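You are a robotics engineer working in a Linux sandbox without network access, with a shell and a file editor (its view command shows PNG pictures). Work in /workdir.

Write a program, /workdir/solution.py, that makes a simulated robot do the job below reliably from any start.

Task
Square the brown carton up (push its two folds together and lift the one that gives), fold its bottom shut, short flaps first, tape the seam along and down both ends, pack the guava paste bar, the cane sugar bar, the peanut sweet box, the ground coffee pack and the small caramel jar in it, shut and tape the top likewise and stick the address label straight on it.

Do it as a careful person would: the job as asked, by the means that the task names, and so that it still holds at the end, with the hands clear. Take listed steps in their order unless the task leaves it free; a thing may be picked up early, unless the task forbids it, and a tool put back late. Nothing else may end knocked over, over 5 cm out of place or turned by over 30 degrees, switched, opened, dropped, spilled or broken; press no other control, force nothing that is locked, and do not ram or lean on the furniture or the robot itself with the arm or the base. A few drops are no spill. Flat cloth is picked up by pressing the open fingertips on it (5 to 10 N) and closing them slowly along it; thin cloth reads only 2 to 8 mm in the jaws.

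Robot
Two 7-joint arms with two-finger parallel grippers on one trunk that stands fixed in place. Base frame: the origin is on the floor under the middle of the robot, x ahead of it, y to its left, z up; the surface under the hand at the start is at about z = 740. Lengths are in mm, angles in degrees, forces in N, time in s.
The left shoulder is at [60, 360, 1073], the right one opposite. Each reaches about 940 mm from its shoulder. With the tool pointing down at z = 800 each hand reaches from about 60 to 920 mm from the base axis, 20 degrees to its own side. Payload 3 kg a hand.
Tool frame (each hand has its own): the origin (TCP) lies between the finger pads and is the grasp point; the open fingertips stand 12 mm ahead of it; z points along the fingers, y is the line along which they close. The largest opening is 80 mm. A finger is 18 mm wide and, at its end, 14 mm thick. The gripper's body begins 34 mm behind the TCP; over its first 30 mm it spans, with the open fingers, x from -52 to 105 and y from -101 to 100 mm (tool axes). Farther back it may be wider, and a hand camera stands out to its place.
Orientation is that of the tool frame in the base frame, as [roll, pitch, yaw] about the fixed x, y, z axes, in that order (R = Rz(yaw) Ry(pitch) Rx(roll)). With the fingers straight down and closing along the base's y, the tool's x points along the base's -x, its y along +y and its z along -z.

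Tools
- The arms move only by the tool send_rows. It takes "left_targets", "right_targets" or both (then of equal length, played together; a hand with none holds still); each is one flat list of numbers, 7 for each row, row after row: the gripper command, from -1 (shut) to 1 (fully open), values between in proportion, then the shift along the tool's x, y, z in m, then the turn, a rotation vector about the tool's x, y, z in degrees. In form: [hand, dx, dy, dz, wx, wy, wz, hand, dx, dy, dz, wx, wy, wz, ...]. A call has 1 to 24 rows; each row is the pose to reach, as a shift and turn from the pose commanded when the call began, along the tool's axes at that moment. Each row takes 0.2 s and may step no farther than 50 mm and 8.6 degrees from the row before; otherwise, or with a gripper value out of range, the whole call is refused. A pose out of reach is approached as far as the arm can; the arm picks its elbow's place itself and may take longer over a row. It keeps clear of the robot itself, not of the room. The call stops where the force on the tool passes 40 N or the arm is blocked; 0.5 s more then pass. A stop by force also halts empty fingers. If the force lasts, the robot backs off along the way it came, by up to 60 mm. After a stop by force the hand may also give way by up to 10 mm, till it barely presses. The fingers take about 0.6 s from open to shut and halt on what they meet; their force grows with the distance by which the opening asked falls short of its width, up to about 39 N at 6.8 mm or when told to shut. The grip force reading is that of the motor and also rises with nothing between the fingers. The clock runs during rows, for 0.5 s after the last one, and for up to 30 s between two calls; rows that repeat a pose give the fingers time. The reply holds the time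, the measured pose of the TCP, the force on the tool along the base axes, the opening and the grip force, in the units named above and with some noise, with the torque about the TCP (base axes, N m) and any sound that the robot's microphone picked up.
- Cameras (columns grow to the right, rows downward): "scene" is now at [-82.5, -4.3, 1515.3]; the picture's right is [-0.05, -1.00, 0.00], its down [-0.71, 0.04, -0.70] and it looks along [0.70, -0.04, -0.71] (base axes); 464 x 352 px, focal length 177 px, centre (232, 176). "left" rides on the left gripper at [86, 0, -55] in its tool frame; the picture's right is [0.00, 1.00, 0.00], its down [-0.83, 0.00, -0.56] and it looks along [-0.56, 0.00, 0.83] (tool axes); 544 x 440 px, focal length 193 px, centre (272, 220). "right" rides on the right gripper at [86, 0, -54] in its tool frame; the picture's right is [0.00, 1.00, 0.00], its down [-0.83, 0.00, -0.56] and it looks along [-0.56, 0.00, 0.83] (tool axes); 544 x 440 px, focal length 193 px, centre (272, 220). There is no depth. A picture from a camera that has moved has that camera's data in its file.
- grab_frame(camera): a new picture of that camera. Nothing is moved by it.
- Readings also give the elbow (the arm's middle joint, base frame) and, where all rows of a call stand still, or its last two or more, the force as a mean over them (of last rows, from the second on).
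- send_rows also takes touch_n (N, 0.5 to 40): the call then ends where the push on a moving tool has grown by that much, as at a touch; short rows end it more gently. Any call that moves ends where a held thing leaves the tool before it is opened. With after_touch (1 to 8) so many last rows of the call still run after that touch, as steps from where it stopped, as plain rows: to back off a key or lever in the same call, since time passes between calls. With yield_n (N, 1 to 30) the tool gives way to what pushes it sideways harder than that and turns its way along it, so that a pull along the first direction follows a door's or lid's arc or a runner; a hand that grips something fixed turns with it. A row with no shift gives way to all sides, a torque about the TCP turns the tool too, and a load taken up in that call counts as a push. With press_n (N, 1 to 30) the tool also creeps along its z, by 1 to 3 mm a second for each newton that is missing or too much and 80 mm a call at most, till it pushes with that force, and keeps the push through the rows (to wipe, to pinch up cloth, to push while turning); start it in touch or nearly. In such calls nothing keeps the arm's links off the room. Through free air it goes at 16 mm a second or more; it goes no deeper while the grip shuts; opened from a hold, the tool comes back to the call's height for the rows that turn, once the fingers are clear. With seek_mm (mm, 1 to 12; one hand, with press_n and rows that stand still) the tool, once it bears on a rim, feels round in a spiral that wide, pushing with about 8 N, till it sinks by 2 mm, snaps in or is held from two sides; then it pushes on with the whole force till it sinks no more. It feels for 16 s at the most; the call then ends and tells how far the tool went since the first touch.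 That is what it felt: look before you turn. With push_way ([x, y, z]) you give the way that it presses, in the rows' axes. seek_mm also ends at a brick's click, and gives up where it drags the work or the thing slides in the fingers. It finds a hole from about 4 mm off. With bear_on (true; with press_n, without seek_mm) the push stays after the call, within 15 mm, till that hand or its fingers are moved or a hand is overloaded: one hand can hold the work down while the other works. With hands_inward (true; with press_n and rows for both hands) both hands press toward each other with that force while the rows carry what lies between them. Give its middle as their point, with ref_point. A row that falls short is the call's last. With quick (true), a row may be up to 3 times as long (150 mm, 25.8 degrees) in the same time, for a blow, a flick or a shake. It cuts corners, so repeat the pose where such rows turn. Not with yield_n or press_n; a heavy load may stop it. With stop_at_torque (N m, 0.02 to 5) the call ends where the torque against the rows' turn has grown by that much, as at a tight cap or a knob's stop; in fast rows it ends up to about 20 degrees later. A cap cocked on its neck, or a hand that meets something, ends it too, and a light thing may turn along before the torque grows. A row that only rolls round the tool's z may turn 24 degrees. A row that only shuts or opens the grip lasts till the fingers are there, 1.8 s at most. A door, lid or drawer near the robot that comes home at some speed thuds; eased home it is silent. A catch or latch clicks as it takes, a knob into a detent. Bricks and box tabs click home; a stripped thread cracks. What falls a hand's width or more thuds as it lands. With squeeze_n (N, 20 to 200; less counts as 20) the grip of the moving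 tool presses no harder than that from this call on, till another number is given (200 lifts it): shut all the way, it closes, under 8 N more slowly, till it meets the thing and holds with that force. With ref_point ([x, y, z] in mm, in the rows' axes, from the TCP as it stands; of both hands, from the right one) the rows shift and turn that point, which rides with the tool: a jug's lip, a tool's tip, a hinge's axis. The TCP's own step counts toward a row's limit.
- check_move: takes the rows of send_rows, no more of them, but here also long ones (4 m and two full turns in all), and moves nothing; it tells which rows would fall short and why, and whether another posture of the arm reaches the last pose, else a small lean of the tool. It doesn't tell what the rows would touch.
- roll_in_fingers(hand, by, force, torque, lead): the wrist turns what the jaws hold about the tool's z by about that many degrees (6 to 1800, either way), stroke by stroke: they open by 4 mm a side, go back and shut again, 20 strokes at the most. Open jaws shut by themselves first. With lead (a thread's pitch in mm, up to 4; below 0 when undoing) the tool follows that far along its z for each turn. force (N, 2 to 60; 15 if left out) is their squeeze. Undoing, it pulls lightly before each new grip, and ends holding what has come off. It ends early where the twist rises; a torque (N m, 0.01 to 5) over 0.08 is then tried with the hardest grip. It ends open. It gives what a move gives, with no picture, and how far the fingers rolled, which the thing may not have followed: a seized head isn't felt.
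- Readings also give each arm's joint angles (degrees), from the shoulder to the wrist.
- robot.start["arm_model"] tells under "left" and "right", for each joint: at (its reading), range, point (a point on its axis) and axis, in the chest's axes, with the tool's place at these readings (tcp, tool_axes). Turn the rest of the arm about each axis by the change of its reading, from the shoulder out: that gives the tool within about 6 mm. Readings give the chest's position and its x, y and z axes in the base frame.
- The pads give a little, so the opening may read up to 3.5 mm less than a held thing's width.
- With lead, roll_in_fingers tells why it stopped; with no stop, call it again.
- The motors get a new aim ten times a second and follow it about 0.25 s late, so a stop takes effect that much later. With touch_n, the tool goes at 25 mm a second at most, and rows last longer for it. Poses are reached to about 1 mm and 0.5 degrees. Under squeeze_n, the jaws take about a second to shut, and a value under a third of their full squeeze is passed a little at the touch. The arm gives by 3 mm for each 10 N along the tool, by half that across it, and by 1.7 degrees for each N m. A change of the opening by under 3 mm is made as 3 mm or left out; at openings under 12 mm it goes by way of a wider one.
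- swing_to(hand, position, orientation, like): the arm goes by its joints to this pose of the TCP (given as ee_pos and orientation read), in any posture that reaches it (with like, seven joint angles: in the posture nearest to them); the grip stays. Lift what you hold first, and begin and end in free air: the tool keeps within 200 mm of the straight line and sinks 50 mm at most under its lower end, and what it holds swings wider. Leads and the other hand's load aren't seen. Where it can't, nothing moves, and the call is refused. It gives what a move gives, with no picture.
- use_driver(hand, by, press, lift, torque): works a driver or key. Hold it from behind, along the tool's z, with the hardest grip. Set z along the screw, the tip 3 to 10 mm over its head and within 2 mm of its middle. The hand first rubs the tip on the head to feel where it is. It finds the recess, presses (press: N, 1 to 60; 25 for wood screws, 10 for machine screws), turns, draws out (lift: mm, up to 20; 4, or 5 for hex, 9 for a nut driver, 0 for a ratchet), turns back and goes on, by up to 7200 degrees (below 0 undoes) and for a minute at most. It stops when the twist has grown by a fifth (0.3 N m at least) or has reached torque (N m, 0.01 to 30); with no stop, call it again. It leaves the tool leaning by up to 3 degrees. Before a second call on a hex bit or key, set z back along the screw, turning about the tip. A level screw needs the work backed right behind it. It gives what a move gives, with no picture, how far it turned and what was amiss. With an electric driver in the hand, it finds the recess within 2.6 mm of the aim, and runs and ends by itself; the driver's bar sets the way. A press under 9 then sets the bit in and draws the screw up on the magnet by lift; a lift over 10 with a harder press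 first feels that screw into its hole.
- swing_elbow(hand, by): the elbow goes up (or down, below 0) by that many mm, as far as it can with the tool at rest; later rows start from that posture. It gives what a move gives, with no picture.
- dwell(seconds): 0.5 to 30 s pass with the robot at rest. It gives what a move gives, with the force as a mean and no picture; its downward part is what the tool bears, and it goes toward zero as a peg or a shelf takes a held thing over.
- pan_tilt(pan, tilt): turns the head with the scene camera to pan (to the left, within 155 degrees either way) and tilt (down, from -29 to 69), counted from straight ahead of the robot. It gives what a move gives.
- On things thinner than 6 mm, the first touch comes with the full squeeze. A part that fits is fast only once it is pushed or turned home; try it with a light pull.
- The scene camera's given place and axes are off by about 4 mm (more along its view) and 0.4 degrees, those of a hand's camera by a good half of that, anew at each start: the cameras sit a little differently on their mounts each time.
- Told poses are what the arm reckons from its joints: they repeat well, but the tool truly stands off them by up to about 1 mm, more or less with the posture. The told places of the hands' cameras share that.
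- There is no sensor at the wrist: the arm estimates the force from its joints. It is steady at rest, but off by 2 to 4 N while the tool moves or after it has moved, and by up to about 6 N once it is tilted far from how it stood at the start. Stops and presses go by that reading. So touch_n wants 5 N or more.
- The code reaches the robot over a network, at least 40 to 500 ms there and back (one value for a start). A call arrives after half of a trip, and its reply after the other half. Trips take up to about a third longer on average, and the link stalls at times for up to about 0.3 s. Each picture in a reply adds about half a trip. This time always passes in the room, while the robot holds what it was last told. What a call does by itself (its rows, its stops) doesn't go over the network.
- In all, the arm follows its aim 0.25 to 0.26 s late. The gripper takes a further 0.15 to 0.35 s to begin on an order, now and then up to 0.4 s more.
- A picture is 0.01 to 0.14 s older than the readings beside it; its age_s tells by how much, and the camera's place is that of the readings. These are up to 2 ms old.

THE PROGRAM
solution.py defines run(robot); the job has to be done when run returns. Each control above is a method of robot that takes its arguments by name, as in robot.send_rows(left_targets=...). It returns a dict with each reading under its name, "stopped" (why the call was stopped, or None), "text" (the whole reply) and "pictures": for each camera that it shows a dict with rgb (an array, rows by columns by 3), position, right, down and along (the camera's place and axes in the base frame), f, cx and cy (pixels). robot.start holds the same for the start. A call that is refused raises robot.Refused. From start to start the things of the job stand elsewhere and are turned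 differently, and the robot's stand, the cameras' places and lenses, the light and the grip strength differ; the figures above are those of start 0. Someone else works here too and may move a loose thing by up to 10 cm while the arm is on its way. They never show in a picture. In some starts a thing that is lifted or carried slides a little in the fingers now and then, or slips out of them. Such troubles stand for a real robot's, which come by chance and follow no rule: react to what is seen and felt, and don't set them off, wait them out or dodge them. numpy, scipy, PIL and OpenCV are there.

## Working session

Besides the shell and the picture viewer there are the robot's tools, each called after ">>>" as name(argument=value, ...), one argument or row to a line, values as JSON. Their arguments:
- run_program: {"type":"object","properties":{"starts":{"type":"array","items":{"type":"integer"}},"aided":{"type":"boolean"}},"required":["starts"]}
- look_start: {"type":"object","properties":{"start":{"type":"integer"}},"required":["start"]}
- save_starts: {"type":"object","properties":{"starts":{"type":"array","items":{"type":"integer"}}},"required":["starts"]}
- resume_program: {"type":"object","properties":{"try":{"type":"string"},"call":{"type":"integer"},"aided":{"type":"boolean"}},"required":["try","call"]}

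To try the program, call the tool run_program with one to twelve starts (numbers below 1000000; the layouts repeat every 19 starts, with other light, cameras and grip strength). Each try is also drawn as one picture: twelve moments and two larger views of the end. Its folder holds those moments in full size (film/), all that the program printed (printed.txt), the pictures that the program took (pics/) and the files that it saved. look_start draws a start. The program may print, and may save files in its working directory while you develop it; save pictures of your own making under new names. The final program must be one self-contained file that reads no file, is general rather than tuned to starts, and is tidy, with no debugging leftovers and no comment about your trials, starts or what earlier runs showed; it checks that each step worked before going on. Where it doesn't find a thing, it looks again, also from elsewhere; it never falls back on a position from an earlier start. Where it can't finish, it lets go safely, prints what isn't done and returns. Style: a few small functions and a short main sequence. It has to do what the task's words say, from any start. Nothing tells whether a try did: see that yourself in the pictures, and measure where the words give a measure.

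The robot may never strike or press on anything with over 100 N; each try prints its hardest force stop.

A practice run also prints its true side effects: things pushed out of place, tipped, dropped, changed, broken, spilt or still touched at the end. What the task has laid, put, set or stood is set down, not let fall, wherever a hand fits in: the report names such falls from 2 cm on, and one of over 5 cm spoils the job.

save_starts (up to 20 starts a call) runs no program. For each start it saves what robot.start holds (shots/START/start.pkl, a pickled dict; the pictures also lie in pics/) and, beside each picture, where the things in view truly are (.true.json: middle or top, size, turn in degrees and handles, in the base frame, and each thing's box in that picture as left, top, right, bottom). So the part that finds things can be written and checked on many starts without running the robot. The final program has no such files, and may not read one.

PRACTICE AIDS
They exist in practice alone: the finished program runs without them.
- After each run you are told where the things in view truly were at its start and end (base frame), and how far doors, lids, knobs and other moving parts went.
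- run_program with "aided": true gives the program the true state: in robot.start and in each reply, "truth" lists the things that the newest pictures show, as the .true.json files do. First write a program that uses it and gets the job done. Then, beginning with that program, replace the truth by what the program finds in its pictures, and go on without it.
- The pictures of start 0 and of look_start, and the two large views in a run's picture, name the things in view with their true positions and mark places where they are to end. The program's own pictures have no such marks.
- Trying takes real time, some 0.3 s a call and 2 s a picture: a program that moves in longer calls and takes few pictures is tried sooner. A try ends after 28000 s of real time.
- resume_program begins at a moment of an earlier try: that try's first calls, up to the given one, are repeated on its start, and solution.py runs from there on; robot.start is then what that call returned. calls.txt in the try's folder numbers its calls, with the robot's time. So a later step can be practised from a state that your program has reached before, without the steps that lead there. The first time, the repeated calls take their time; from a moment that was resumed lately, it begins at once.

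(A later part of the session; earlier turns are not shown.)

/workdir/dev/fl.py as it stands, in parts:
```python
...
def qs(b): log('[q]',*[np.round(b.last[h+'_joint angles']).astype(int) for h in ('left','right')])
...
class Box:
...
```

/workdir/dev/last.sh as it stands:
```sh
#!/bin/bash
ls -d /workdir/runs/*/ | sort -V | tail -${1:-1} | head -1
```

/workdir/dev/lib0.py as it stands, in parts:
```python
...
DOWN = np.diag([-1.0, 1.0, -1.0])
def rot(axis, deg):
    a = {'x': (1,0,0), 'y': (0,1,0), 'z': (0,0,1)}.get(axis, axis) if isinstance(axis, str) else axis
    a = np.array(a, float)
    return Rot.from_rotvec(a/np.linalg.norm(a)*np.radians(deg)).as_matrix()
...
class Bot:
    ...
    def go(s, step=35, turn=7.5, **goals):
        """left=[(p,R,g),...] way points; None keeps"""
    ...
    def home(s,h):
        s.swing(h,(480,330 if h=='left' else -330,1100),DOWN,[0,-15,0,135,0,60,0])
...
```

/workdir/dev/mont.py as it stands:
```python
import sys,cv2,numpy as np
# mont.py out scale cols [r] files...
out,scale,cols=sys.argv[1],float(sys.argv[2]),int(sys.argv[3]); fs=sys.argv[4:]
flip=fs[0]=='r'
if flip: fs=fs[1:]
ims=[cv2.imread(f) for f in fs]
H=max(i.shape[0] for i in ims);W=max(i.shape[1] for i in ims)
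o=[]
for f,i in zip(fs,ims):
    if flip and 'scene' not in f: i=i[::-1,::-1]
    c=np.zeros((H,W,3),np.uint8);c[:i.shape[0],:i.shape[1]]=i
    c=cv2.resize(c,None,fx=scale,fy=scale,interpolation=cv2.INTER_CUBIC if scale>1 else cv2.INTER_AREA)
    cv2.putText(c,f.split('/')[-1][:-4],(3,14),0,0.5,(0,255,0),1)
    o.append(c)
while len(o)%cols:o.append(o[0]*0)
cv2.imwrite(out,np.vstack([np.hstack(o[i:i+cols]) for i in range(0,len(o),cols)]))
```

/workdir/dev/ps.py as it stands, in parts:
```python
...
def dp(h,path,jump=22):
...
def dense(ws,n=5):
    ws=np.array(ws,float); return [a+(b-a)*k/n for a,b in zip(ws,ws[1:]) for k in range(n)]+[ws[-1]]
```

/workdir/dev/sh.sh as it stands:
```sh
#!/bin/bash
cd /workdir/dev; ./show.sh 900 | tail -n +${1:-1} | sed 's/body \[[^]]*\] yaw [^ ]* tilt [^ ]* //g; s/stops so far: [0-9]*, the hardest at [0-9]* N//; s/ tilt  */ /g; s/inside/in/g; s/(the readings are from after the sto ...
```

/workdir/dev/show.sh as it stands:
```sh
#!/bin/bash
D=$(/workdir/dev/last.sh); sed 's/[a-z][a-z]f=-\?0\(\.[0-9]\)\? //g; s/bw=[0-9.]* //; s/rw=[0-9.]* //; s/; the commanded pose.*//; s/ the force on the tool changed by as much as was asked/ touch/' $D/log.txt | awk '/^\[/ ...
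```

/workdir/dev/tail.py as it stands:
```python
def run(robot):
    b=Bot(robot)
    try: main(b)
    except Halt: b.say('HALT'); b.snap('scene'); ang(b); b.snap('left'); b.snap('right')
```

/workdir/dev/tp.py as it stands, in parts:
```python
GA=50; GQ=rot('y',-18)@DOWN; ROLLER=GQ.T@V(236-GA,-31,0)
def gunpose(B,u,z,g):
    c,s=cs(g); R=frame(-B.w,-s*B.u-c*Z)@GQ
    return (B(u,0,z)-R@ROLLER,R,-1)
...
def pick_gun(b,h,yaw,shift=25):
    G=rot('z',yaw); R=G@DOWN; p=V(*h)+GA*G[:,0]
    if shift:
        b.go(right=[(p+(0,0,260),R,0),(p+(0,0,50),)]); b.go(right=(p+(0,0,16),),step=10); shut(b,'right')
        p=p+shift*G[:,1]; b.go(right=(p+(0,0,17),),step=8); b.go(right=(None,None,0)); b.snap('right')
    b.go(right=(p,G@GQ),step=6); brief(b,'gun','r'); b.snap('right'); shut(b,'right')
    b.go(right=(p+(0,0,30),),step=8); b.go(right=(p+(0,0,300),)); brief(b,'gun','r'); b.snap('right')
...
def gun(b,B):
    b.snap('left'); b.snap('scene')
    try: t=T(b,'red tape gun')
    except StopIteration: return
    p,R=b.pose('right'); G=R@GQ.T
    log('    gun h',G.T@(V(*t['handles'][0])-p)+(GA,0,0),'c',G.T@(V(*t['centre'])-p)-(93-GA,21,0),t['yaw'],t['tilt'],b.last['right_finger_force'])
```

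```bash
cd /workdir/dev; ./sh.sh 6 200; R=$(./last.sh); tail -2 $R/calls.txt
```

```text
[lift] t=23.8 l:[587.4 180.6 753.4] F[-0.2 25.8 2.5] w50.0 r:[ 587.6 -230.7 820.6] F[ 0.5 -19.2 8.4] w50.2 | lw=27.2 in [543.0, 51.0, 828.0] yaw -90.0 
[arc45] t=25.3 l:[586.9 149.7 753.2] F[ 1.3 14.5 3.8] w50.0 r:[ 585.2 -234.8 860.7] F[ 0.9 -7.3 5.4] w50.0 | lw=43.9 in [542.0, 19.0, 828.0] yaw -90.0 
[arc88] t=27.9 l:[588.2 166.3 757.4] F[ 1.1 13.2 9.6] w50.0 r:[ 585.3 -146.6 907.3] F[ 0. -4.9 6.7] w50.0 | lw=86.3 in [542.0, -3.0, 828.0] yaw -90.0 
[bear] t=30.6 l:[588. 166.5 757.1] F[ 1.3 12.9 9.2] w50.0 r:[ 585.6 -145.9 907.5] F[-1.5 -5.2 11.4] w50.0 | lw=86.6 in [542.0, -3.0, 828.0] yaw -90.0 
[ltop] t=34.0 l:[585.5 44.5 935.2] F[0.2 1.3 1.9] w50.0 r:[ 585.9 -144. 907.5] F[-0.5 -0.6 12.9] w50.0 | lw=87.3 in [541.0, -4.0, 828.0] yaw -90.0 
[bear] t=36.3 l:[585.8 44.5 929.3] F[-1.2 0.5 11. ] w50.2 r:[ 585.9 -143.9 907.5] F[-0.7 -1.4 12.5] w50.0 | lw=87.3 in [541.0, -4.0, 828.0] yaw -90.0 
[bear] t=40.5 l:[586. 44. 929.2] F[-1.6 0. 11.5] w50.2 r:[584.7 -93.7 929.2] F[-3.9 -0.1 10.8] w50.2 | lw=87 in [541.0, -4.0, 828.0] yaw -90.0 
[136] t=49.6 r:[585.1 28.3 879.5] F[-1.2 1. 5.4] w50.2 | lw=135 in [542.0, -11.0, 828.0] yaw -90.0 | lw=71.4 in [542.0, -11.0, 828.0] yaw -90.0 | lw=71.4 in [542.0, -11.0, 828.0] yaw -90.0 
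[at flap] t=64.6 r:[465.3 -65.4 914.7] F[-1.3 1.8 0. ] w40.0
[pinch] t=67.6 r:[465.8 -65. 914.5] F[ 0.8 0.9 -1.1] w3.2 | bbf=1.6 lw=72.3 in [539.0, -14.0, 835.0] yaw -90.0 
[lift] t=69.8 r:[ 466.9 -64.7 1085. ] F[-1. -0.3 -3.5] w3.2 | bbf=2.1 lw=75.7 in [538.0, -24.0, 1002.0] yaw -90.0 
[hang] t=78.2 r:[ 562.8 -80.5 1084.5] F[-0.2 1.9 -0.8] w3.2 | bbf=-2.7 lw=75.7 in [649.0, -53.0, 1003.0] yaw 134.0 
[down] t=81.1 r:[ 562.6 -80.1 1001.6] F[ 1. 1.2 -0.3] w3.2 | lw=75.5 in [650.0, -54.0, 924.0] yaw 133.0 | lw=75.5 in [648.0, -54.0, 921.0] yaw 134.0 
[633.3 -38.7 927. ] -46.0
[splay] 104.8 l:F[-1 -1 7] [743 66 934] r:F[1 4 8] [ 524 -144 933] | bbf=-98.2 fbf=-97.2 lw=85 in [630.0, -35.0, 921.0] yaw 134.0 
[rel] 108.3 l:F[0 0 0] [ 722 46 1084] r:F[1 0 0] [ 545 -124 1085] | bbf=-49.3 fbf=-48.7 lw=85 in [630.0, -35.0, 921.0] yaw 134.0 
[624.9 -29.7 927. ] -46.0
[short105] 120.8 l:F[5 0 5] [577 20 928] r:F[-2 4 5] [671 -77 927] | bbf=-49.2 fbf=-48.6 lbf=103.3 lw=87.7 rbf=102.6 in [626.0, -34.0, 921.0] yaw 136.0 
[short] 122.4 l:F[ 4 -2 4] [573 25 913] r:F[-2 5 2] [676 -82 912] | fbf=-48.6 lbf=121.8 lw=87.7 rbf=122.9 in [626.0, -34.0, 921.0] yaw 136.0 
[q] [-11 28 46 117 -29 39 6] [ 15 34 9 94 1 55 -112]
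[rel] 127.8 l:F[1 1 0] [ 613 126 1077] r:F[1 2 2] [ 600 -221 1077] | bbf=-49.2 fbf=-48.6 lbf=63.4 lw=87.6 rbf=63.9 in [626.0, -35.0, 921.0] yaw 136.0 
[623.7 -32.8 927. ] -44.0
[hold] 136.3 l:F[2 1 4] [652 -4 934] r:F[1 2 0] [ 491 -170 947] | bbf=-49.2 fbf=-48.5 lbf=92.7 lw=87.7 rbf=92.5 in [627.0, -35.0, 921.0] yaw 136.0 
[r0] 139.6 l:F[3 3 4] [652 -4 934] r:F[-2 0 -1] [ 552 -106 1003] | bbf=-2.1 fbf=-48.5 lbf=93.1 lw=87.7 rbf=92.9 in [627.0, -34.0, 922.0] yaw 136.0 
[r24] 141.2 l:F[2 3 3] [652 -4 934] r:F[-1 0 1] [572 -87 996] | bbf=23.1 fbf=-48.5 ftf=1.4 lbf=92.5 lw=87.7 rbf=92.4 in [627.0, -34.0, 921.0] yaw 136.0 
[r48] 142.7 l:F[2 2 3] [652 -4 934] r:F[-1 0 5] [586 -72 977] | bbf=46.3 fbf=-48.5 ftf=1.2 lbf=92.4 lw=87.7 rbf=92.3 in [627.0, -34.0, 921.0] yaw 136.0 
[r72] 144.3 l:F[1 2 2] [652 -4 934] r:F[2 0 8] [591 -67 960] | bbf=68.2 fbf=-48.5 ftf=1 lbf=92.6 lw=87.7 rbf=92.4 in [627.0, -35.0, 921.0] yaw 136.0 
[r90] 145.8 l:F[3 2 3] [652 -4 934] r:F[-1 0 6] [594 -63 945] | bbf=88.5 fbf=-48.5 ftf=1.5 lbf=92.5 lw=87.7 rbf=92.4 in [627.0, -34.0, 921.0] yaw 136.0 
[q] [-10 49 55 88 -43 66 -80] [ 4 19 31 121 115 2 -130]
[left off] 149.0 l:F[0 1 1] [756 104 947] r:F[0 1 5] [594 -63 944] | bbf=89.1 fbf=-48.5 lbf=89.6 lw=87.7 rbf=89.7 in [627.0, -34.0, 921.0] yaw 136.0 
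[l0] 152.4 l:F[4 4 0] [ 695 40 1004] r:F[-1 0 4] [594 -64 944] | bbf=89.5 fbf=1.2 lbf=89.7 lw=87.7 rbf=89.7 in [627.0, -35.0, 921.0] yaw 136.0 
[l54] 154.9 l:F[1 2 8] [661 6 973] r:F[-1 1 5] [594 -64 944] | bbf=89.3 fbf=51.7 lbf=89.7 lw=87.7 rbf=89.7 in [627.0, -34.0, 921.0] yaw 136.0 
[l90] 157.5 l:F[1 3 7] [654 -2 944] r:F[-1 1 5] [594 -64 944] | bbf=89.4 fbf=89.1 lbf=89.7 lw=87.7 rbf=89.7 in [627.0, -35.0, 921.0] yaw 136.0 
[q] [-19 68 66 74 -15 77 -98] [ 4 19 31 121 115 2 -130]
[rel] 161.5 l:F[2 0 0] [ 727 75 1078] r:F[-1 1 0] [ 520 -142 1077] | bbf=49 btf=1.2 fbf=41.5 lbf=88.6 lw=87.8 rbf=88.8 in [626.0, -36.0, 921.0] yaw 136.0 
[623.7 -33.8 927. ] -44.0
68 161.5 s send_rows
69 161.8 s grab_frame
```

```bash
cd /workdir/dev; python3 - <<'E'
s=open('tp.py').read()
s=s.replace("GQ=rot('y',-18)@DOWN;","FL=rot('z',180); GQ=rot('y',-24)@DOWN@FL;")
s=s.replace("G=rot('z',yaw); R=G@DOWN;","G=rot('z',yaw); R=G@DOWN@FL;")
s=s.replace("b.go(right=[(p+(0,0,260),R,0),","b.go(right=[(p+(-60,0,300),G@RR,0),(p+(0,0,260),R,0),")
open('tp.py','w').write(s)
E
cat > e8.py <<'E'
def main(b):
    B=Box((623.7,-33.8,927),-44)
    b.go(right=(B(0,-250,200),),left=(B(0,200,200),)); b.home('right'); b.home('left')
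    pick_gun(b,(631,-337,769),0); qs(b); gun(b,B)
E
./mk.sh lib0.py sq.py fl.py tp.py e8.py tail.py; cat > /tmp/p1.py <<'E'
import sys; sys.path.insert(0,'/workdir/dev')
from ps import *
ws=[(135,-50,62),(135,0,50),(110,14,10),(0,14,-5),(-110,14,-25),(-135,0,-60),(-135,-50,-72)]
for z in (927,841):
    B=Box((624,-34,z),-44)
    r=dp('right',[gunpose(B,*w)[:2] for w in dense(ws,4)],jump=25)
    print(r[0]); 
    for w,q in zip(ws,r[1][::4]): print(w,gunpose(B,*w)[0].round(),q.round())
E
python3 /tmp/p1.py
```

```text
built
31.214986847811872
(135, -50, 62) [ 850. -252.  937.] [-20.  55.  25.  77.  76.  57. -62.]
(135, 0, 50) [ 838. -241. 1023.] [-46.  64.  67.  89.  31.  31. -50.]
(110, 14, 10) [ 748. -154. 1119.] [-56.  62.  80. 111. -53.   6.  -2.]
(0, 14, -5) [ 635.  -44. 1129.] [ -55.   61.   90.  119. -118.   19.   54.]
(-110, 14, -25) [ 509.   78. 1123.] [ -46.   42.   97.  129. -131.   38.   74.]
(-135, 0, -60) [ 422.  161. 1047.] [ -10.   24.   76.  131. -132.   62.   70.]
(-135, -50, -72) [407. 176. 964.] [  32.   23.   36.  129. -133.   69.   74.]
17.770533998112853
(135, -50, 62) [ 850. -252.  851.] [-31.  72.  44.  72.  55.  47. -62.]
(135, 0, 50) [ 838. -241.  937.] [-48.  80.  72.  88.  12.  27. -46.]
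(110, 14, 10) [ 748. -154. 1033.] [-53.  72.  74. 108. -76.   3.  10.]
(0, 14, -5) [ 635.  -44. 1043.] [ -53.   78.   87.  121. -134.   26.   54.]
(-110, 14, -25) [ 509.   78. 1037.] [ -40.   57.   89.  133. -146.   49.   74.]
(-135, 0, -60) [422. 161. 961.] [  -3.   41.   68.  132. -144.   75.   70.]
(-135, -50, -72) [407. 176. 878.] [  26.   40.   41.  127. -143.   81.   74.]
```

>>> resume_program(
  try="runs/053_start17",
  call=69,
  aided=true,
)

```text
start 17: the program ran to its end; ended at 164 s after 4 calls; force stops 0; side effects: none; picture: runs/054_start17/film.png
truly, at the start (base frame, mm): guava paste bar middle [888.0, 256.0, 756.0], turned 135.0 degrees; brown carton inside top [665.0, 75.0, 828.0], turned -90.0 degrees; cane sugar bar middle [648.0, 271.0, 754.0], turned -12.0 degrees; peanut sweet box middle [821.0, 438.0, 757.0], turned -116.0 degrees; ground coffee pack middle [712.0, 410.0, 759.0], turned -14.0 degrees; small caramel jar middle [658.0, 490.0, 770.0], turned -168.0 degrees; address label middle [695.0, -485.0, 815.0], turned -90.0 degrees; brown carton back wall middle [710.0, -95.0, 752.0], turned to 178.0 degrees (shut 90.0, open 0.0); brown carton back bottom flap middle [616.0, -95.0, 752.0], turned to 0.0 degrees (shut 90.0, open 0.0); brown carton back top flap middle [804.0, -95.0, 752.0], turned to 0.0 degrees (shut 90.0, open 0.0); brown carton left bottom flap middle [620.0, 110.0, 749.0], turned to 0.0 degrees (shut 90.0, open 0.0); red tape gun middle [724.0, -316.0, 769.0], turned 2.0 degrees; brown carton front bottom flap middle [616.0, 75.0, 742.0], turned to 0.0 degrees (shut 90.0, open 0.0); brown carton left wall middle [710.0, 110.0, 749.0], turned to 2.0 degrees (shut 90.0, open 0.0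); brown carton front top flap middle [804.0, 75.0, 742.0], turned to 0.0 degrees (shut 90.0, open 0.0)
truly, at the end (base frame, mm): brown carton middle [686.0, 26.0, 876.0], turned 136.0 degrees; guava paste bar middle [888.0, 256.0, 756.0], turned 135.0 degrees; cane sugar bar middle [648.0, 271.0, 754.0], turned -12.0 degrees; peanut sweet box middle [821.0, 438.0, 757.0], turned -116.0 degrees; ground coffee pack middle [712.0, 410.0, 759.0], turned -14.0 degrees; small caramel jar middle [658.0, 490.0, 770.0], turned -168.0 degrees; address label middle [695.0, -485.0, 815.0], turned -90.0 degrees; brown carton front bottom flap middle [666.0, 6.0, 959.0], turned to 41.5 degrees (shut 90.0, open 0.0); brown carton back bottom flap middle [584.0, -71.0, 955.0], turned to 49.0 degrees (shut 90.0, open 0.0); brown carton back wall middle [561.0, -94.0, 876.0], turned to 92.2 degrees (shut 90.0, open 0.0); brown carton left bottom flap middle [681.0, -88.0, 924.0], turned to 88.6 degrees (shut 90.0, open 0.0); brown carton right bottom flap middle [566.0, 20.0, 924.0], turned to 88.8 degrees (shut 90.0, open 0.0); brown carton right wall middle [536.0, 51.0, 876.0], turned to 87.8 degrees (shut 90.0, open 0.0); brown carton front top flap middle [686.0, 26.0, 783.0], turned to 1.1 degrees (shut 90.0, open 0.0); brown carton back top flap middle [562.0, -93.0, 783.0], turned to 1.2 degrees (shut 90.0, open 0.0); brown carton right top flap middle [536.0, 51.0, 787.0], turned to -0.0 degrees (shut 90.0, open 0.0)
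truly, parts that move: brown carton back wall turns from 90 (shut) to 0 (open) degrees: 178 at the start, 45 to 178 on the way, 92.2 at the end; brown carton back bottom flap turns from 90 (shut) to 0 (open) degrees: 0 at the start, -98.2 to 89.5 on the way, 49 at the end; brown carton back top flap turns from 90 (shut) to 0 (open) degrees: 0 at the start, 0 to 1.2 on the way, 1.2 at the end; brown carton left bottom flap turns from 90 (shut) to 0 (open) degrees: 0 at the start, 0 to 121.8 on the way, 88.6 at the end; brown carton front bottom flap turns from 90 (shut) to 0 (open) degrees: 0 at the start, -97.2 to 89.1 on the way, 41.5 at the end; brown carton left wall turns from 90 (shut) to 0 (open) degrees: 2 at the start, 2 to 135 on the way, 87.8 at the end; brown carton front top flap turns from 90 (shut) to 0 (open) degrees: 0 at the start, 0 to 1.6 on the way, 1.1 at the end; brown carton left top flap turns from 90 (shut) to 0 (open) degrees: 0 at the start, 0 to 0 on the way, 0 at the end
```

```bash
cd /workdir/dev; ./sh.sh 1 200; R=$(./last.sh); tail -2 $R/calls.txt; python3 mont.py /tmp/m.png 0.8 4 $R/pics/*right.png
```

```text
!! ['left hand OOR: row 1 (row 1: the arm is stretched; short by 7.0 mm and 0.0 degrees)'] {'right': array([ 502. , -159.2, 1088.8]), 'left': array([ 732.2, 81.1, 1084.6])}
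[HALT] t=163.0 stop=None
 l [732.2, 81.1, 1084.6] [179.9, 31.5, 46.2] F [0.8, -1.0, -0.6] T [0.07, -0.11, 0.03] w 50.0 0.1 q [-3, 64, 59, 33, -20, 106, -103] err [0. 0. 0.]
 r [502.0, -159.2, 1088.8] [-179.7, 31.7, -134.0] F [0.7, 1.6, -0.3] T [0.1, -0.33, -0.09] w 50.2 0.2 q [4, -24, 20, 148, 40, 30, -53] err [0. 0. 0.]
 ['left hand OOR: row 1 (row 1: the arm is stretched; short by 7.0 mm and 0.0 degrees)'] | bbf=49 fbf=41.5 ftf=1.1 lbf=88.6 lw=87.8 rbf=88.8 in [626.0, -36.0, 921.0] yaw 136.0 
72 163.6 s grab_frame
73 164.0 s grab_frame
```

View /tmp/m.png

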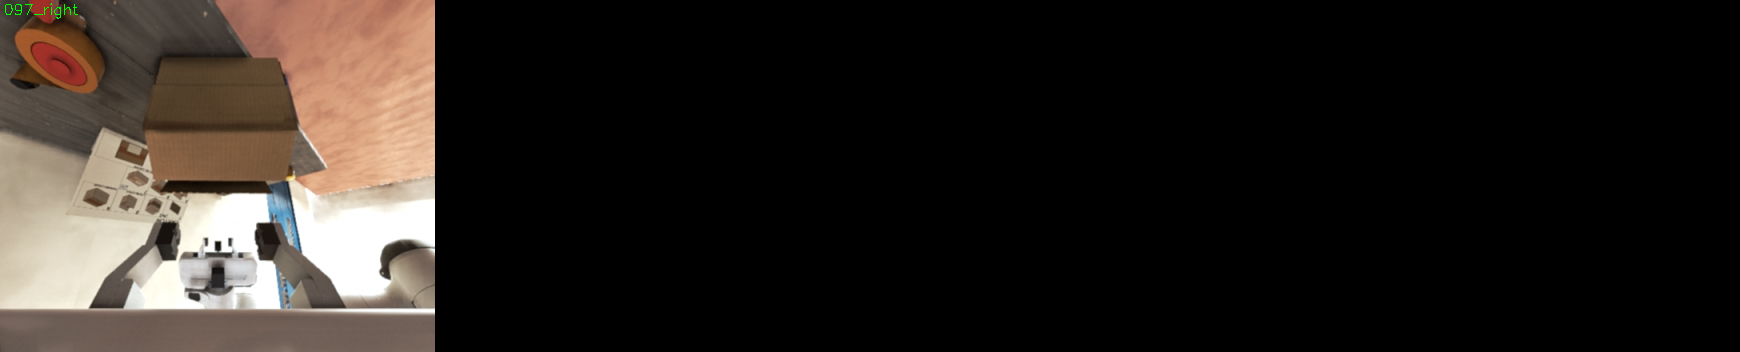

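```bash
cd /workdir/dev; cat lib0.py sq.py fl.py tp.py e8.py tail.py; cat mk.sh sh.sh last.sh
```

```text
import numpy as np, cv2
from scipy.spatial.transform import Rotation as Rot
_log=open('log.txt','w')
def log(*a):
    print(*a,file=_log,flush=True)
np.set_printoptions(precision=1,suppress=True,linewidth=200)
DOWN = np.diag([-1.0, 1.0, -1.0])
def rot(axis, deg):
    a = {'x': (1,0,0), 'y': (0,1,0), 'z': (0,0,1)}.get(axis, axis) if isinstance(axis, str) else axis
    a = np.array(a, float)
    return Rot.from_rotvec(a/np.linalg.norm(a)*np.radians(deg)).as_matrix()
def unit(v):
    v = np.array(v, float); return v/np.linalg.norm(v)
def frame(z, x):
    z = unit(z); x = np.array(x, float); x = unit(x - z*(x@z))
    return np.column_stack([x, np.cross(z, x), z])
STRICT=True
class Halt(Exception): pass
class Bot:
    def __init__(s, robot):
        s.r = robot; s.last = robot.start; s.cmd = {}; s.grip = {}
        for h in ('left','right'):
            s.sync(h); s.grip[h] = s.last[h+'_width']/40-1 if s.last[h+'_finger_force']<8 else -1.0
            s.grip[h] = float(np.clip(s.grip[h],-1,1))
    def pose(s, h):
        return np.array(s.last[h+'_ee_pos'], float), Rot.from_euler('xyz', s.last[h+'_orientation'], degrees=True).as_matrix()
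    def force(s,h): return np.array(s.last[h+'_force'],float)
    def sync(s, h): s.cmd[h] = s.pose(h)
    def play(s, paths, **kw):
        """paths: {hand: [(p, R, grip)...]}"""
        n = len(next(iter(paths.values())))
        for i in range(0, n, 24):
            args = {}; start={h:s.cmd[h][0] for h in paths}
            for h, path in paths.items():
                p0, R0 = s.cmd[h]; rows = []
                for p, R, g in path[i:i+24]:
                    rows += [float(g), *(R0.T@(p-p0)/1000), *Rot.from_matrix(R0.T@R).as_rotvec(degrees=True)]
                args[h+'_targets'] = [round(float(v),6) for v in rows]
            s.last = s.r.send_rows(**args, **kw)
            for h, path in paths.items():
                p, R, g = path[i:i+24][-1]; s.cmd[h] = (p, R); s.grip[h] = g
                moved=np.linalg.norm(p-start[h])
                if 'press_n' in kw and not s.last['stopped']:
                    q,Q=s.pose(h); w=Q@np.array(kw.get('push_way',(0,0,1.)))
                    s.cmd[h]=(q+w*max(0,-s.force(h)@w)/2.7,R)
                elif s.last['stopped'] or np.linalg.norm(s.pose(h)[0]-p)>15: s.sync(h)
                elif moved>60 and np.linalg.norm(s.force(h))<5: s.sync(h)
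            if s.last['stopped'] or 'out of reach' in s.last['text'] or 'leant' in s.last['text']: log('!!',[x for x in s.last['text'].split('\n') if 'stopped in' in x or 'out of reach' in x or 'leant' in x], {h:s.pose(h)[0] for h in paths})
            if STRICT and ('out of reach' in s.last['text'] or (s.last['stopped'] and 'touch_n' not in kw)): raise Halt()
            if s.last['stopped'] or any(np.linalg.norm(s.pose(h)[0]-paths[h][i:i+24][-1][0])>45 for h in paths): break
        return s.last
    def line(s, a, b, n):
        w = Rot.from_matrix(a[1].T@b[1]).as_rotvec()
        return [(a[0]+(b[0]-a[0])*k/n, a[1]@Rot.from_rotvec(w*k/n).as_matrix(), b[2]) for k in range(1, n+1)]
    def go(s, step=35, turn=7.5, **goals):
        """left=[(p,R,g),...] way points; None keeps"""
        kw = {k: goals.pop(k) for k in list(goals) if k not in ('left','right')}
        goals = {h: (g if isinstance(g, list) else [g]) for h, g in goals.items()}
        cur = {h: (*s.cmd[h], s.grip[h]) for h in goals}
        paths = {h: [] for h in goals}
        for i in range(max(map(len, goals.values()))):
            nxt = {}; n = 1
            for h in goals:
                w = goals[h][min(i, len(goals[h])-1)]; w = tuple(w)+(None,)*(3-len(w))
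                nxt[h] = (cur[h][0] if w[0] is None else np.array(w[0], float), cur[h][1] if w[1] is None else w[1], cur[h][2] if w[2] is None else w[2])
                n = max(n, np.linalg.norm(nxt[h][0]-cur[h][0])/step, np.degrees(Rot.from_matrix(cur[h][1].T@nxt[h][1]).magnitude())/turn)
            for h in goals: paths[h] += s.line(cur[h], nxt[h], int(np.ceil(n-1e-6)))
            cur = nxt
        return s.play(paths, **kw)
    def swing(s,h,p,R,like):
        s.last=s.r.swing_to(hand=h,position=[float(v) for v in p],orientation=[float(v) for v in Rot.from_matrix(R).as_euler('xyz',degrees=True)],like=[float(v) for v in like]); s.sync(h)
    def home(s,h):
        s.swing(h,(480,330 if h=='left' else -330,1100),DOWN,[0,-15,0,135,0,60,0])
    def say(s, tag=''):
        l = s.last
        log(f"[{tag}] t={l['t']} stop={l['stopped']}")
        for h in ('left','right'):
            log('   ', h[0], l[h+'_ee_pos'], l[h+'_orientation'], 'F', l[h+'_force'], 'T', l[h+'_wrist_torque'], 'w', l[h+'_width'], l[h+'_finger_force'], 'q', [round(v) for v in l[h+'_joint angles']], 'err', np.round(s.pose(h)[0]-s.cmd[h][0],1))
        extra = [x for x in l['text'].split('\n') if not x.startswith(('t:','left_','right_','chest','head','left joints','right joints'))]
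        if extra: log('    ', extra)
    def truth(s, full=False):
        for t in s.last.get('truth', []):
            if full: log('     ', {k:v for k,v in t.items() if k not in ('box','moves','shut_open')})
            elif 'carton' in t['name'] : log('     ', t['name'], t.get('centre',t.get('top')), t.get('now',''), t.get('yaw',''), t.get('tilt',''))
    def snap(s, cam):
        r = s.r.grab_frame(camera=cam)
        if 'truth' in r: s.last['truth'] = r['truth']
        return r['pictures'][cam]
    def cam_pose(s, eye, at, up=(0,0,1)):
        """tool pose so that hand camera is at eye looking at `at`; picture down ~ toward -up or so"""
        al = unit(np.array(at,float)-eye); dn = np.array(up,float); dn = unit(dn-al*(dn@al)); rt = np.cross(dn, al)
        C = np.column_stack([rt, dn, al]); Ct = np.column_stack([[0,1,0],[-0.8272,0,-0.562],[-0.562,0,0.8272]])
        R = C@Ct.T
        return np.array(eye,float)-R@np.array([86,0,-55.]), R
def ang(b):
    T={t['name'].replace('brown carton','').strip():t for t in b.last.get('truth',[]) if 'carton' in t['name']}
    o=[]
    for n,t in sorted(T.items()):
        if 'now' in t: o.append(''.join(w[0] for w in n.split())+'=%g'%t['now'])
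    for n in ('','inside'):
        if n in T: t=T[n]; o.append(f"{n or 'body'} {t.get('centre',t.get('top'))} yaw {t['yaw']} tilt {t.get('tilt','')}")
    log('      ',' '.join(o)); return T
def brief(b,tag='',hs='lr'):
    l=b.last; s=f"[{tag}] t={l['t']}"
    for h in ('left','right'):
        if h[0] in hs: s+=f" {h[0]}:{np.array(l[h+'_ee_pos'])} F{np.array(l[h+'_force'])} w{l[h+'_width']}"
    extra = [x for x in l['text'].split('\n') if not x.startswith(('t:','left_','right_','chest','head','left joints','right joints'))]
    log(s,*extra)
RL=rot('z',-90)@DOWN; RR=rot('z',90)@DOWN
def V(*a): return np.array(a,float)
def cs(d): return np.cos(np.radians(d)),np.sin(np.radians(d))
def T(b,name): return next(t for t in b.last['truth'] if t['name']==name)
def hold(b,h,n,rows=4,**kw):
    return b.play({h:[(*b.cmd[h],b.grip[h])]*rows},press_n=n,**kw)
def drag17(b):
    b.go(left=[((680,110,900),DOWN,.5),((680,110,775),)], right=[((680,-130,900),DOWN,.5),((680,-130,775),)])
    b.go(left=((680,110,762.5),),right=((680,-130,764),))
    pl,pr=b.cmd['left'][0],b.cmd['right'][0]
    b.go(left=(pl+(-125,-35,0),),right=(pr+(-125,-35,0),),step=15)
    b.go(left=((555,75,860),),right=((555,-165,860),))
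def square(b,x,y):
    "x,y: middle of the flat carton"
    b.go(left=[((x,y+220,860),RL,.25),((x,y+220,753.5),)],right=[((x,y-220,860),RR,.25),((x,y-220,753.5),)])
    def tips(th):
        c,s=cs(th); fold=y+205+np.interp(th,[2,28,60],[0,5,-50])
        push=np.interp(th,[2,8,20,45,90],[15,15,3,1,1])
        l=V(x,fold+max(9,54-55*c/s)-push,753.5)
        r=V(x,fold-240-170*c-9-2*s+push,747.5+170*s-np.interp(th,[20,60],[0,12]))
        return (l,RL,.25),(r,RR,.25)
    l,r=tips(2); b.go(left=(l[0]+(0,14,0),),right=(r[0]+(0,-14,0),),step=4); brief(b,'squeeze'); ang(b)
    way=list(RR.T@V(0,1,0))
    hold(b,'right',27,8,push_way=way); brief(b,'press'); ang(b)
    for dz in (8,12,20,25):
        b.go(right=(b.cmd['right'][0]+(0,0,dz),),step=dz/6,press_n=27,push_way=way); brief(b,'lift'); ang(b)
    for ths in ((30,35,40,45),(50,55,60,65,70,75,80,85,88)):
        w=[tips(t) for t in ths]; b.play({'left':[k[0] for k in w],'right':[k[1] for k in w]}); brief(b,'arc%d'%ths[-1]); ang(b)
    hold(b,'right',12,10,bear_on=True); brief(b,'bear'); ang(b)
    p=b.cmd['left'][0]; mid=b.pose('right')[0][1]+130
    b.go(left=[(p+(0,20,20),),((x,p[1]+20,960),),((x,mid+60,960),),((x,mid+60,935),)]); brief(b,'ltop'); ang(b)
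    hold(b,'left',12,8,bear_on=True); brief(b,'bear'); ang(b)
    p=b.cmd['right'][0]
    b.go(right=[(p+(0,-15,15),),((x,p[1]-15,950),),((x,mid-80,950),),((x,mid-80,935),)])
    hold(b,'right',12,8,bear_on=True); brief(b,'bear'); ang(b)
    b.go(left=[(b.cmd['left'][0]+(0,0,40),),((x-30,mid+330,1020),)])
    p=b.pose('right')[0]
    def arc(th): 
        c,s=cs(th); return p+170*V(0,-c,s-1)
    def rel(ths,n):
        d=b.cmd['right'][0]-arc(ths[0])
        b.play({'right':[(arc(t)+d,RR,.25) for t in ths]},press_n=n); brief(b,str(ths[-1]),'r'); ang(b)
    rel(range(90,137,2),12)
    p=b.pose('right')[0]
    b.go(right=[(p+(0,-30,45),),(p+(0,-30,120),)],step=10); ang(b)
    b.last=b.r.dwell(seconds=2); b.snap('scene'); ang(b)
def stand(b,x,y,to,yaw=0):
    "x,y: middle of the top wall of the lying tube"
    R=frame((1,0,0),(0,-1,0)); p=V(x-136+15,y,915)
    b.go(right=[((x-150,y,1050),DOWN,0),(p+(-80,0,80),R),(p+(-40,0,0),),(p,)]); brief(b,'at flap','r')
    b.go(right=(p,R,-1)); b.play({'right':[(p,R,-1)]*4}); brief(b,'pinch','r'); ang(b)
    b.go(right=(p+(0,0,170),),step=25); brief(b,'lift','r'); b.snap('scene'); ang(b)
    R1=rot('y',90)@R
    q=V(to[0],to[1],1085)+rot('z',yaw)@V(0,-86,0)
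    b.go(right=[(q+(0,60,0),R1),(q,rot('z',yaw)@DOWN)]); brief(b,'hang','r'); b.snap('scene'); ang(b)
    b.go(right=(q+(0,0,-1085+740+272-15+5),),step=10); brief(b,'down','r'); b.snap('scene'); ang(b)
    b.go(right=(None,None,-.3)); b.go(right=(b.cmd['right'][0]+(0,0,80),)); b.snap('scene'); ang(b)
X,Y,Z=np.eye(3)
def rep(b,tag,hs=('left','right')):
    log(f'[{tag}]',b.last['t'],*[f'{h[0]}:F{np.round(b.force(h)).astype(int)} {np.round(b.pose(h)[0]).astype(int)}' for h in hs]); ang(b)
def qs(b): log('[q]',*[np.round(b.last[h+'_joint angles']).astype(int) for h in ('left','right')])
def lean(out,deg,cam=1):
    "tool down, leaning toward out by deg, camera toward cam*out"
    c,s=cs(deg); return frame(-c*Z-s*out,cam*out)
def onflap(H,out,phi,R,side=1,r=66,g=.25):
    c,s=cs(phi); d=c*Z-s*out; n=side*(c*out+s*Z)
    return (H+r*d+(2+9*abs(n@R[:,0]))*n-12*R[:,2],R,g)
def up(w,dz): return (w[0]+(0,0,dz),)+w[1:]
class Box:
    def __init__(s,c,yaw): s.c=V(*c); s.yaw=yaw; s.R=rot('z',yaw); s.u,s.w=s.R[:,0],s.R[:,1]
    def __call__(s,*p): return s.c+s.R@V(*p)
def splay(b,B):
    P=lambda sg,t: onflap(B(0,sg*86.5,0),sg*B.w,t,lean(sg*B.w,0),-1)
    both=lambda ts,dz=0: dict(left=[up(P(1,t),dz) for t in ts],right=[up(P(-1,t),dz) for t in ts])
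    w=both([12],70)
    b.go(left=(B(0,200,170),)+w['left'][0][1:],right=(B(0,-200,170),)+w['right'][0][1:])
    b.go(**w); b.go(**both([12]+list(range(8,-101,-6)))); rep(b,'splay')
    b.go(**both([-80,-60,-40])); b.go(**both([-40],90)); b.snap('scene'); rep(b,'rel')
def shorts(b,B,top=125):
    def P(sg,t): return onflap(B(sg*122,0,-4),sg*B.u,t,lean(sg*B.u,np.interp(t,[0,60,105,135],[-8 if sg>0 else 15,12,15,2])),r=np.interp(t,[0,90,135,150],[68,58,50,44]))
    both=lambda ts,dz=0: dict(left=[up(P(-1,t),dz) for t in ts],right=[up(P(1,t),dz) for t in ts])
    w=both([-10],60)
    b.go(left=(B(-120,150,160),w['left'][0][1]),right=(B(120,-150,160),w['right'][0][1]))
    b.go(**w); b.go(**both([-10])); b.go(**both(range(-10,106,5))); rep(b,'short105')
    b.go(**both(list(range(110,top+1,5)))); rep(b,'short'); qs(b)
    b.go(**both(range(top,40,-10))); b.go(left=[up(P(-1,45),60),(B(-120,100,150),)],right=[up(P(1,45),60),(B(120,-150,150),)]); b.snap('scene'); rep(b,'rel')
def longs(b,B):
    P=lambda sg,t: onflap(B(0,sg*86.5,0),sg*B.w,t,lean(sg*B.w,np.interp(t,[-60,0,60],[10,25,45])),r=np.interp(t,[0,60],[66,52]))
    Rh=lean(B.w,0)
    b.go(left=(B(0,100,150),Rh,1),right=(B(0,-190,150),)+P(-1,-66)[1:])
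    b.go(left=[(B(0,40,130),),(B(0,40,55),)],right=[(B(0,-190,60),),(B(0,-190,20),)])
    b.go(left=(B(0,40,7),),step=8); rep(b,'hold')
    b.go(right=[P(-1,t) for t in range(-66,1,6)]); rep(b,'r0')
    for t in (24,48,72): b.go(right=[P(-1,k) for k in range(t-18,t+1,6)]); rep(b,'r%d'%t)
    b.go(right=[P(-1,t) for t in (78,84,90,93)]); rep(b,'r90'); qs(b)
    b.go(left=[(B(0,45,70),),(B(0,100,130),),(B(0,190,130),)+P(1,-66)[1:],(B(0,190,20),)]); rep(b,'left off')
    b.go(left=[P(1,t) for t in range(-66,1,6)]); rep(b,'l0')
    b.go(left=[P(1,t) for t in range(6,55,6)]); rep(b,'l54')
    b.go(left=[P(1,t) for t in (60,66,72,78,84,90,93,93,93)]); rep(b,'l90'); qs(b)
    both=lambda ts,dz=0: dict(left=[up(P(1,t),dz) for t in ts],right=[up(P(-1,t),dz) for t in ts])
    b.go(**both(range(80,10,-10))); b.go(left=(B(0,150,150),),right=(B(0,-150,150),)); b.snap('scene'); rep(b,'rel')
def centre(b):
    t=T(b,'brown carton inside'); a=V(*T(b,'brown carton back wall')['centre']); c=V(*t['top']); yaw=(t['yaw']+90)%180-90
    u=rot('z',yaw)[:,0]; c=c+u*((a-c)@u)/2; c[2]=a[2]+51; log(c,yaw)
    return Box(c,yaw)
GA=50; FL=rot('z',180); GQ=rot('y',-24)@DOWN@FL; ROLLER=GQ.T@V(236-GA,-31,0)
def gunpose(B,u,z,g):
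    c,s=cs(g); R=frame(-B.w,-s*B.u-c*Z)@GQ
    return (B(u,0,z)-R@ROLLER,R,-1)
def shut(b,h): b.play({h:[(*b.cmd[h],-1)]*5})
def pick_gun(b,h,yaw,shift=25):
    G=rot('z',yaw); R=G@DOWN@FL; p=V(*h)+GA*G[:,0]
    if shift:
        b.go(right=[(p+(-60,0,300),G@RR,0),(p+(0,0,260),R,0),(p+(0,0,50),)]); b.go(right=(p+(0,0,16),),step=10); shut(b,'right')
        p=p+shift*G[:,1]; b.go(right=(p+(0,0,17),),step=8); b.go(right=(None,None,0)); b.snap('right')
    b.go(right=(p,G@GQ),step=6); brief(b,'gun','r'); b.snap('right'); shut(b,'right')
    b.go(right=(p+(0,0,30),),step=8); b.go(right=(p+(0,0,300),)); brief(b,'gun','r'); b.snap('right')
def look(b,eye,at,up=(0,0,-1),h='left'):
    p,R=b.cam_pose(V(*eye),at,up); b.go(**{h:(p,R)}); b.snap(h)
def rl(b,B,tag):
    p,R=b.pose('right'); log(f'[{tag}]',b.last['t'],'roller',B.R.T@(p+R@ROLLER-B.c),'F',B.R.T@b.force('right'),'T',np.round(B.R.T@b.last['right_wrist_torque'],2),'L',B.R.T@b.force('left'),b.last['right_width'],[x for x in b.last['text'].split('\n') if 'ound' in x or 'hear' in x]); ang(b)
def roll(b,B,ws,tag,step=8,**kw):
    b.go(right=[gunpose(B,*w) for w in ws],step=step,**kw); rl(b,B,tag)
def proll(b,B,ws,n,way,tag,step=8):
    "rows relative: keeps the offset that press_n has built up"
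    w0=gunpose(B,*ws[0]); d=b.cmd['right'][0]-w0[0]; d=way*(d@way)
    b.go(right=[(gunpose(B,*w)[0]+d,)+gunpose(B,*w)[1:] for w in ws],step=step,press_n=n,push_way=list(b.cmd['right'][1].T@way)); rl(b,B,tag)
def gun(b,B):
    b.snap('left'); b.snap('scene')
    try: t=T(b,'red tape gun')
    except StopIteration: return
    p,R=b.pose('right'); G=R@GQ.T
    log('    gun h',G.T@(V(*t['handles'][0])-p)+(GA,0,0),'c',G.T@(V(*t['centre'])-p)-(93-GA,21,0),t['yaw'],t['tilt'],b.last['right_finger_force'])
def main(b):
    B=Box((623.7,-33.8,927),-44)
    b.go(right=(B(0,-250,200),),left=(B(0,200,200),)); b.home('right'); b.home('left')
    pick_gun(b,(631,-337,769),0); qs(b); gun(b,B)
def run(robot):
    b=Bot(robot)
    try: main(b)
    except Halt: b.say('HALT'); b.snap('scene'); ang(b); b.snap('left'); b.snap('right')
#!/bin/bash
cd /workdir/dev; cat "$@" > ../solution.py; python3 -m py_compile ../solution.py && echo built
#!/bin/bash
cd /workdir/dev; ./show.sh 900 | tail -n +${1:-1} | sed 's/body \[[^]]*\] yaw [^ ]* tilt [^ ]* //g; s/stops so far: [0-9]*, the hardest at [0-9]* N//; s/ tilt  */ /g; s/inside/in/g; s/(the readings are from after the stop)//; s/out of reach, approached as far as the arm can/OOR/;s/  */ /g' | cut -c1-${2:-260}
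#!/bin/bash
ls -d /workdir/runs/*/ | sort -V | tail -${1:-1} | head -1
```

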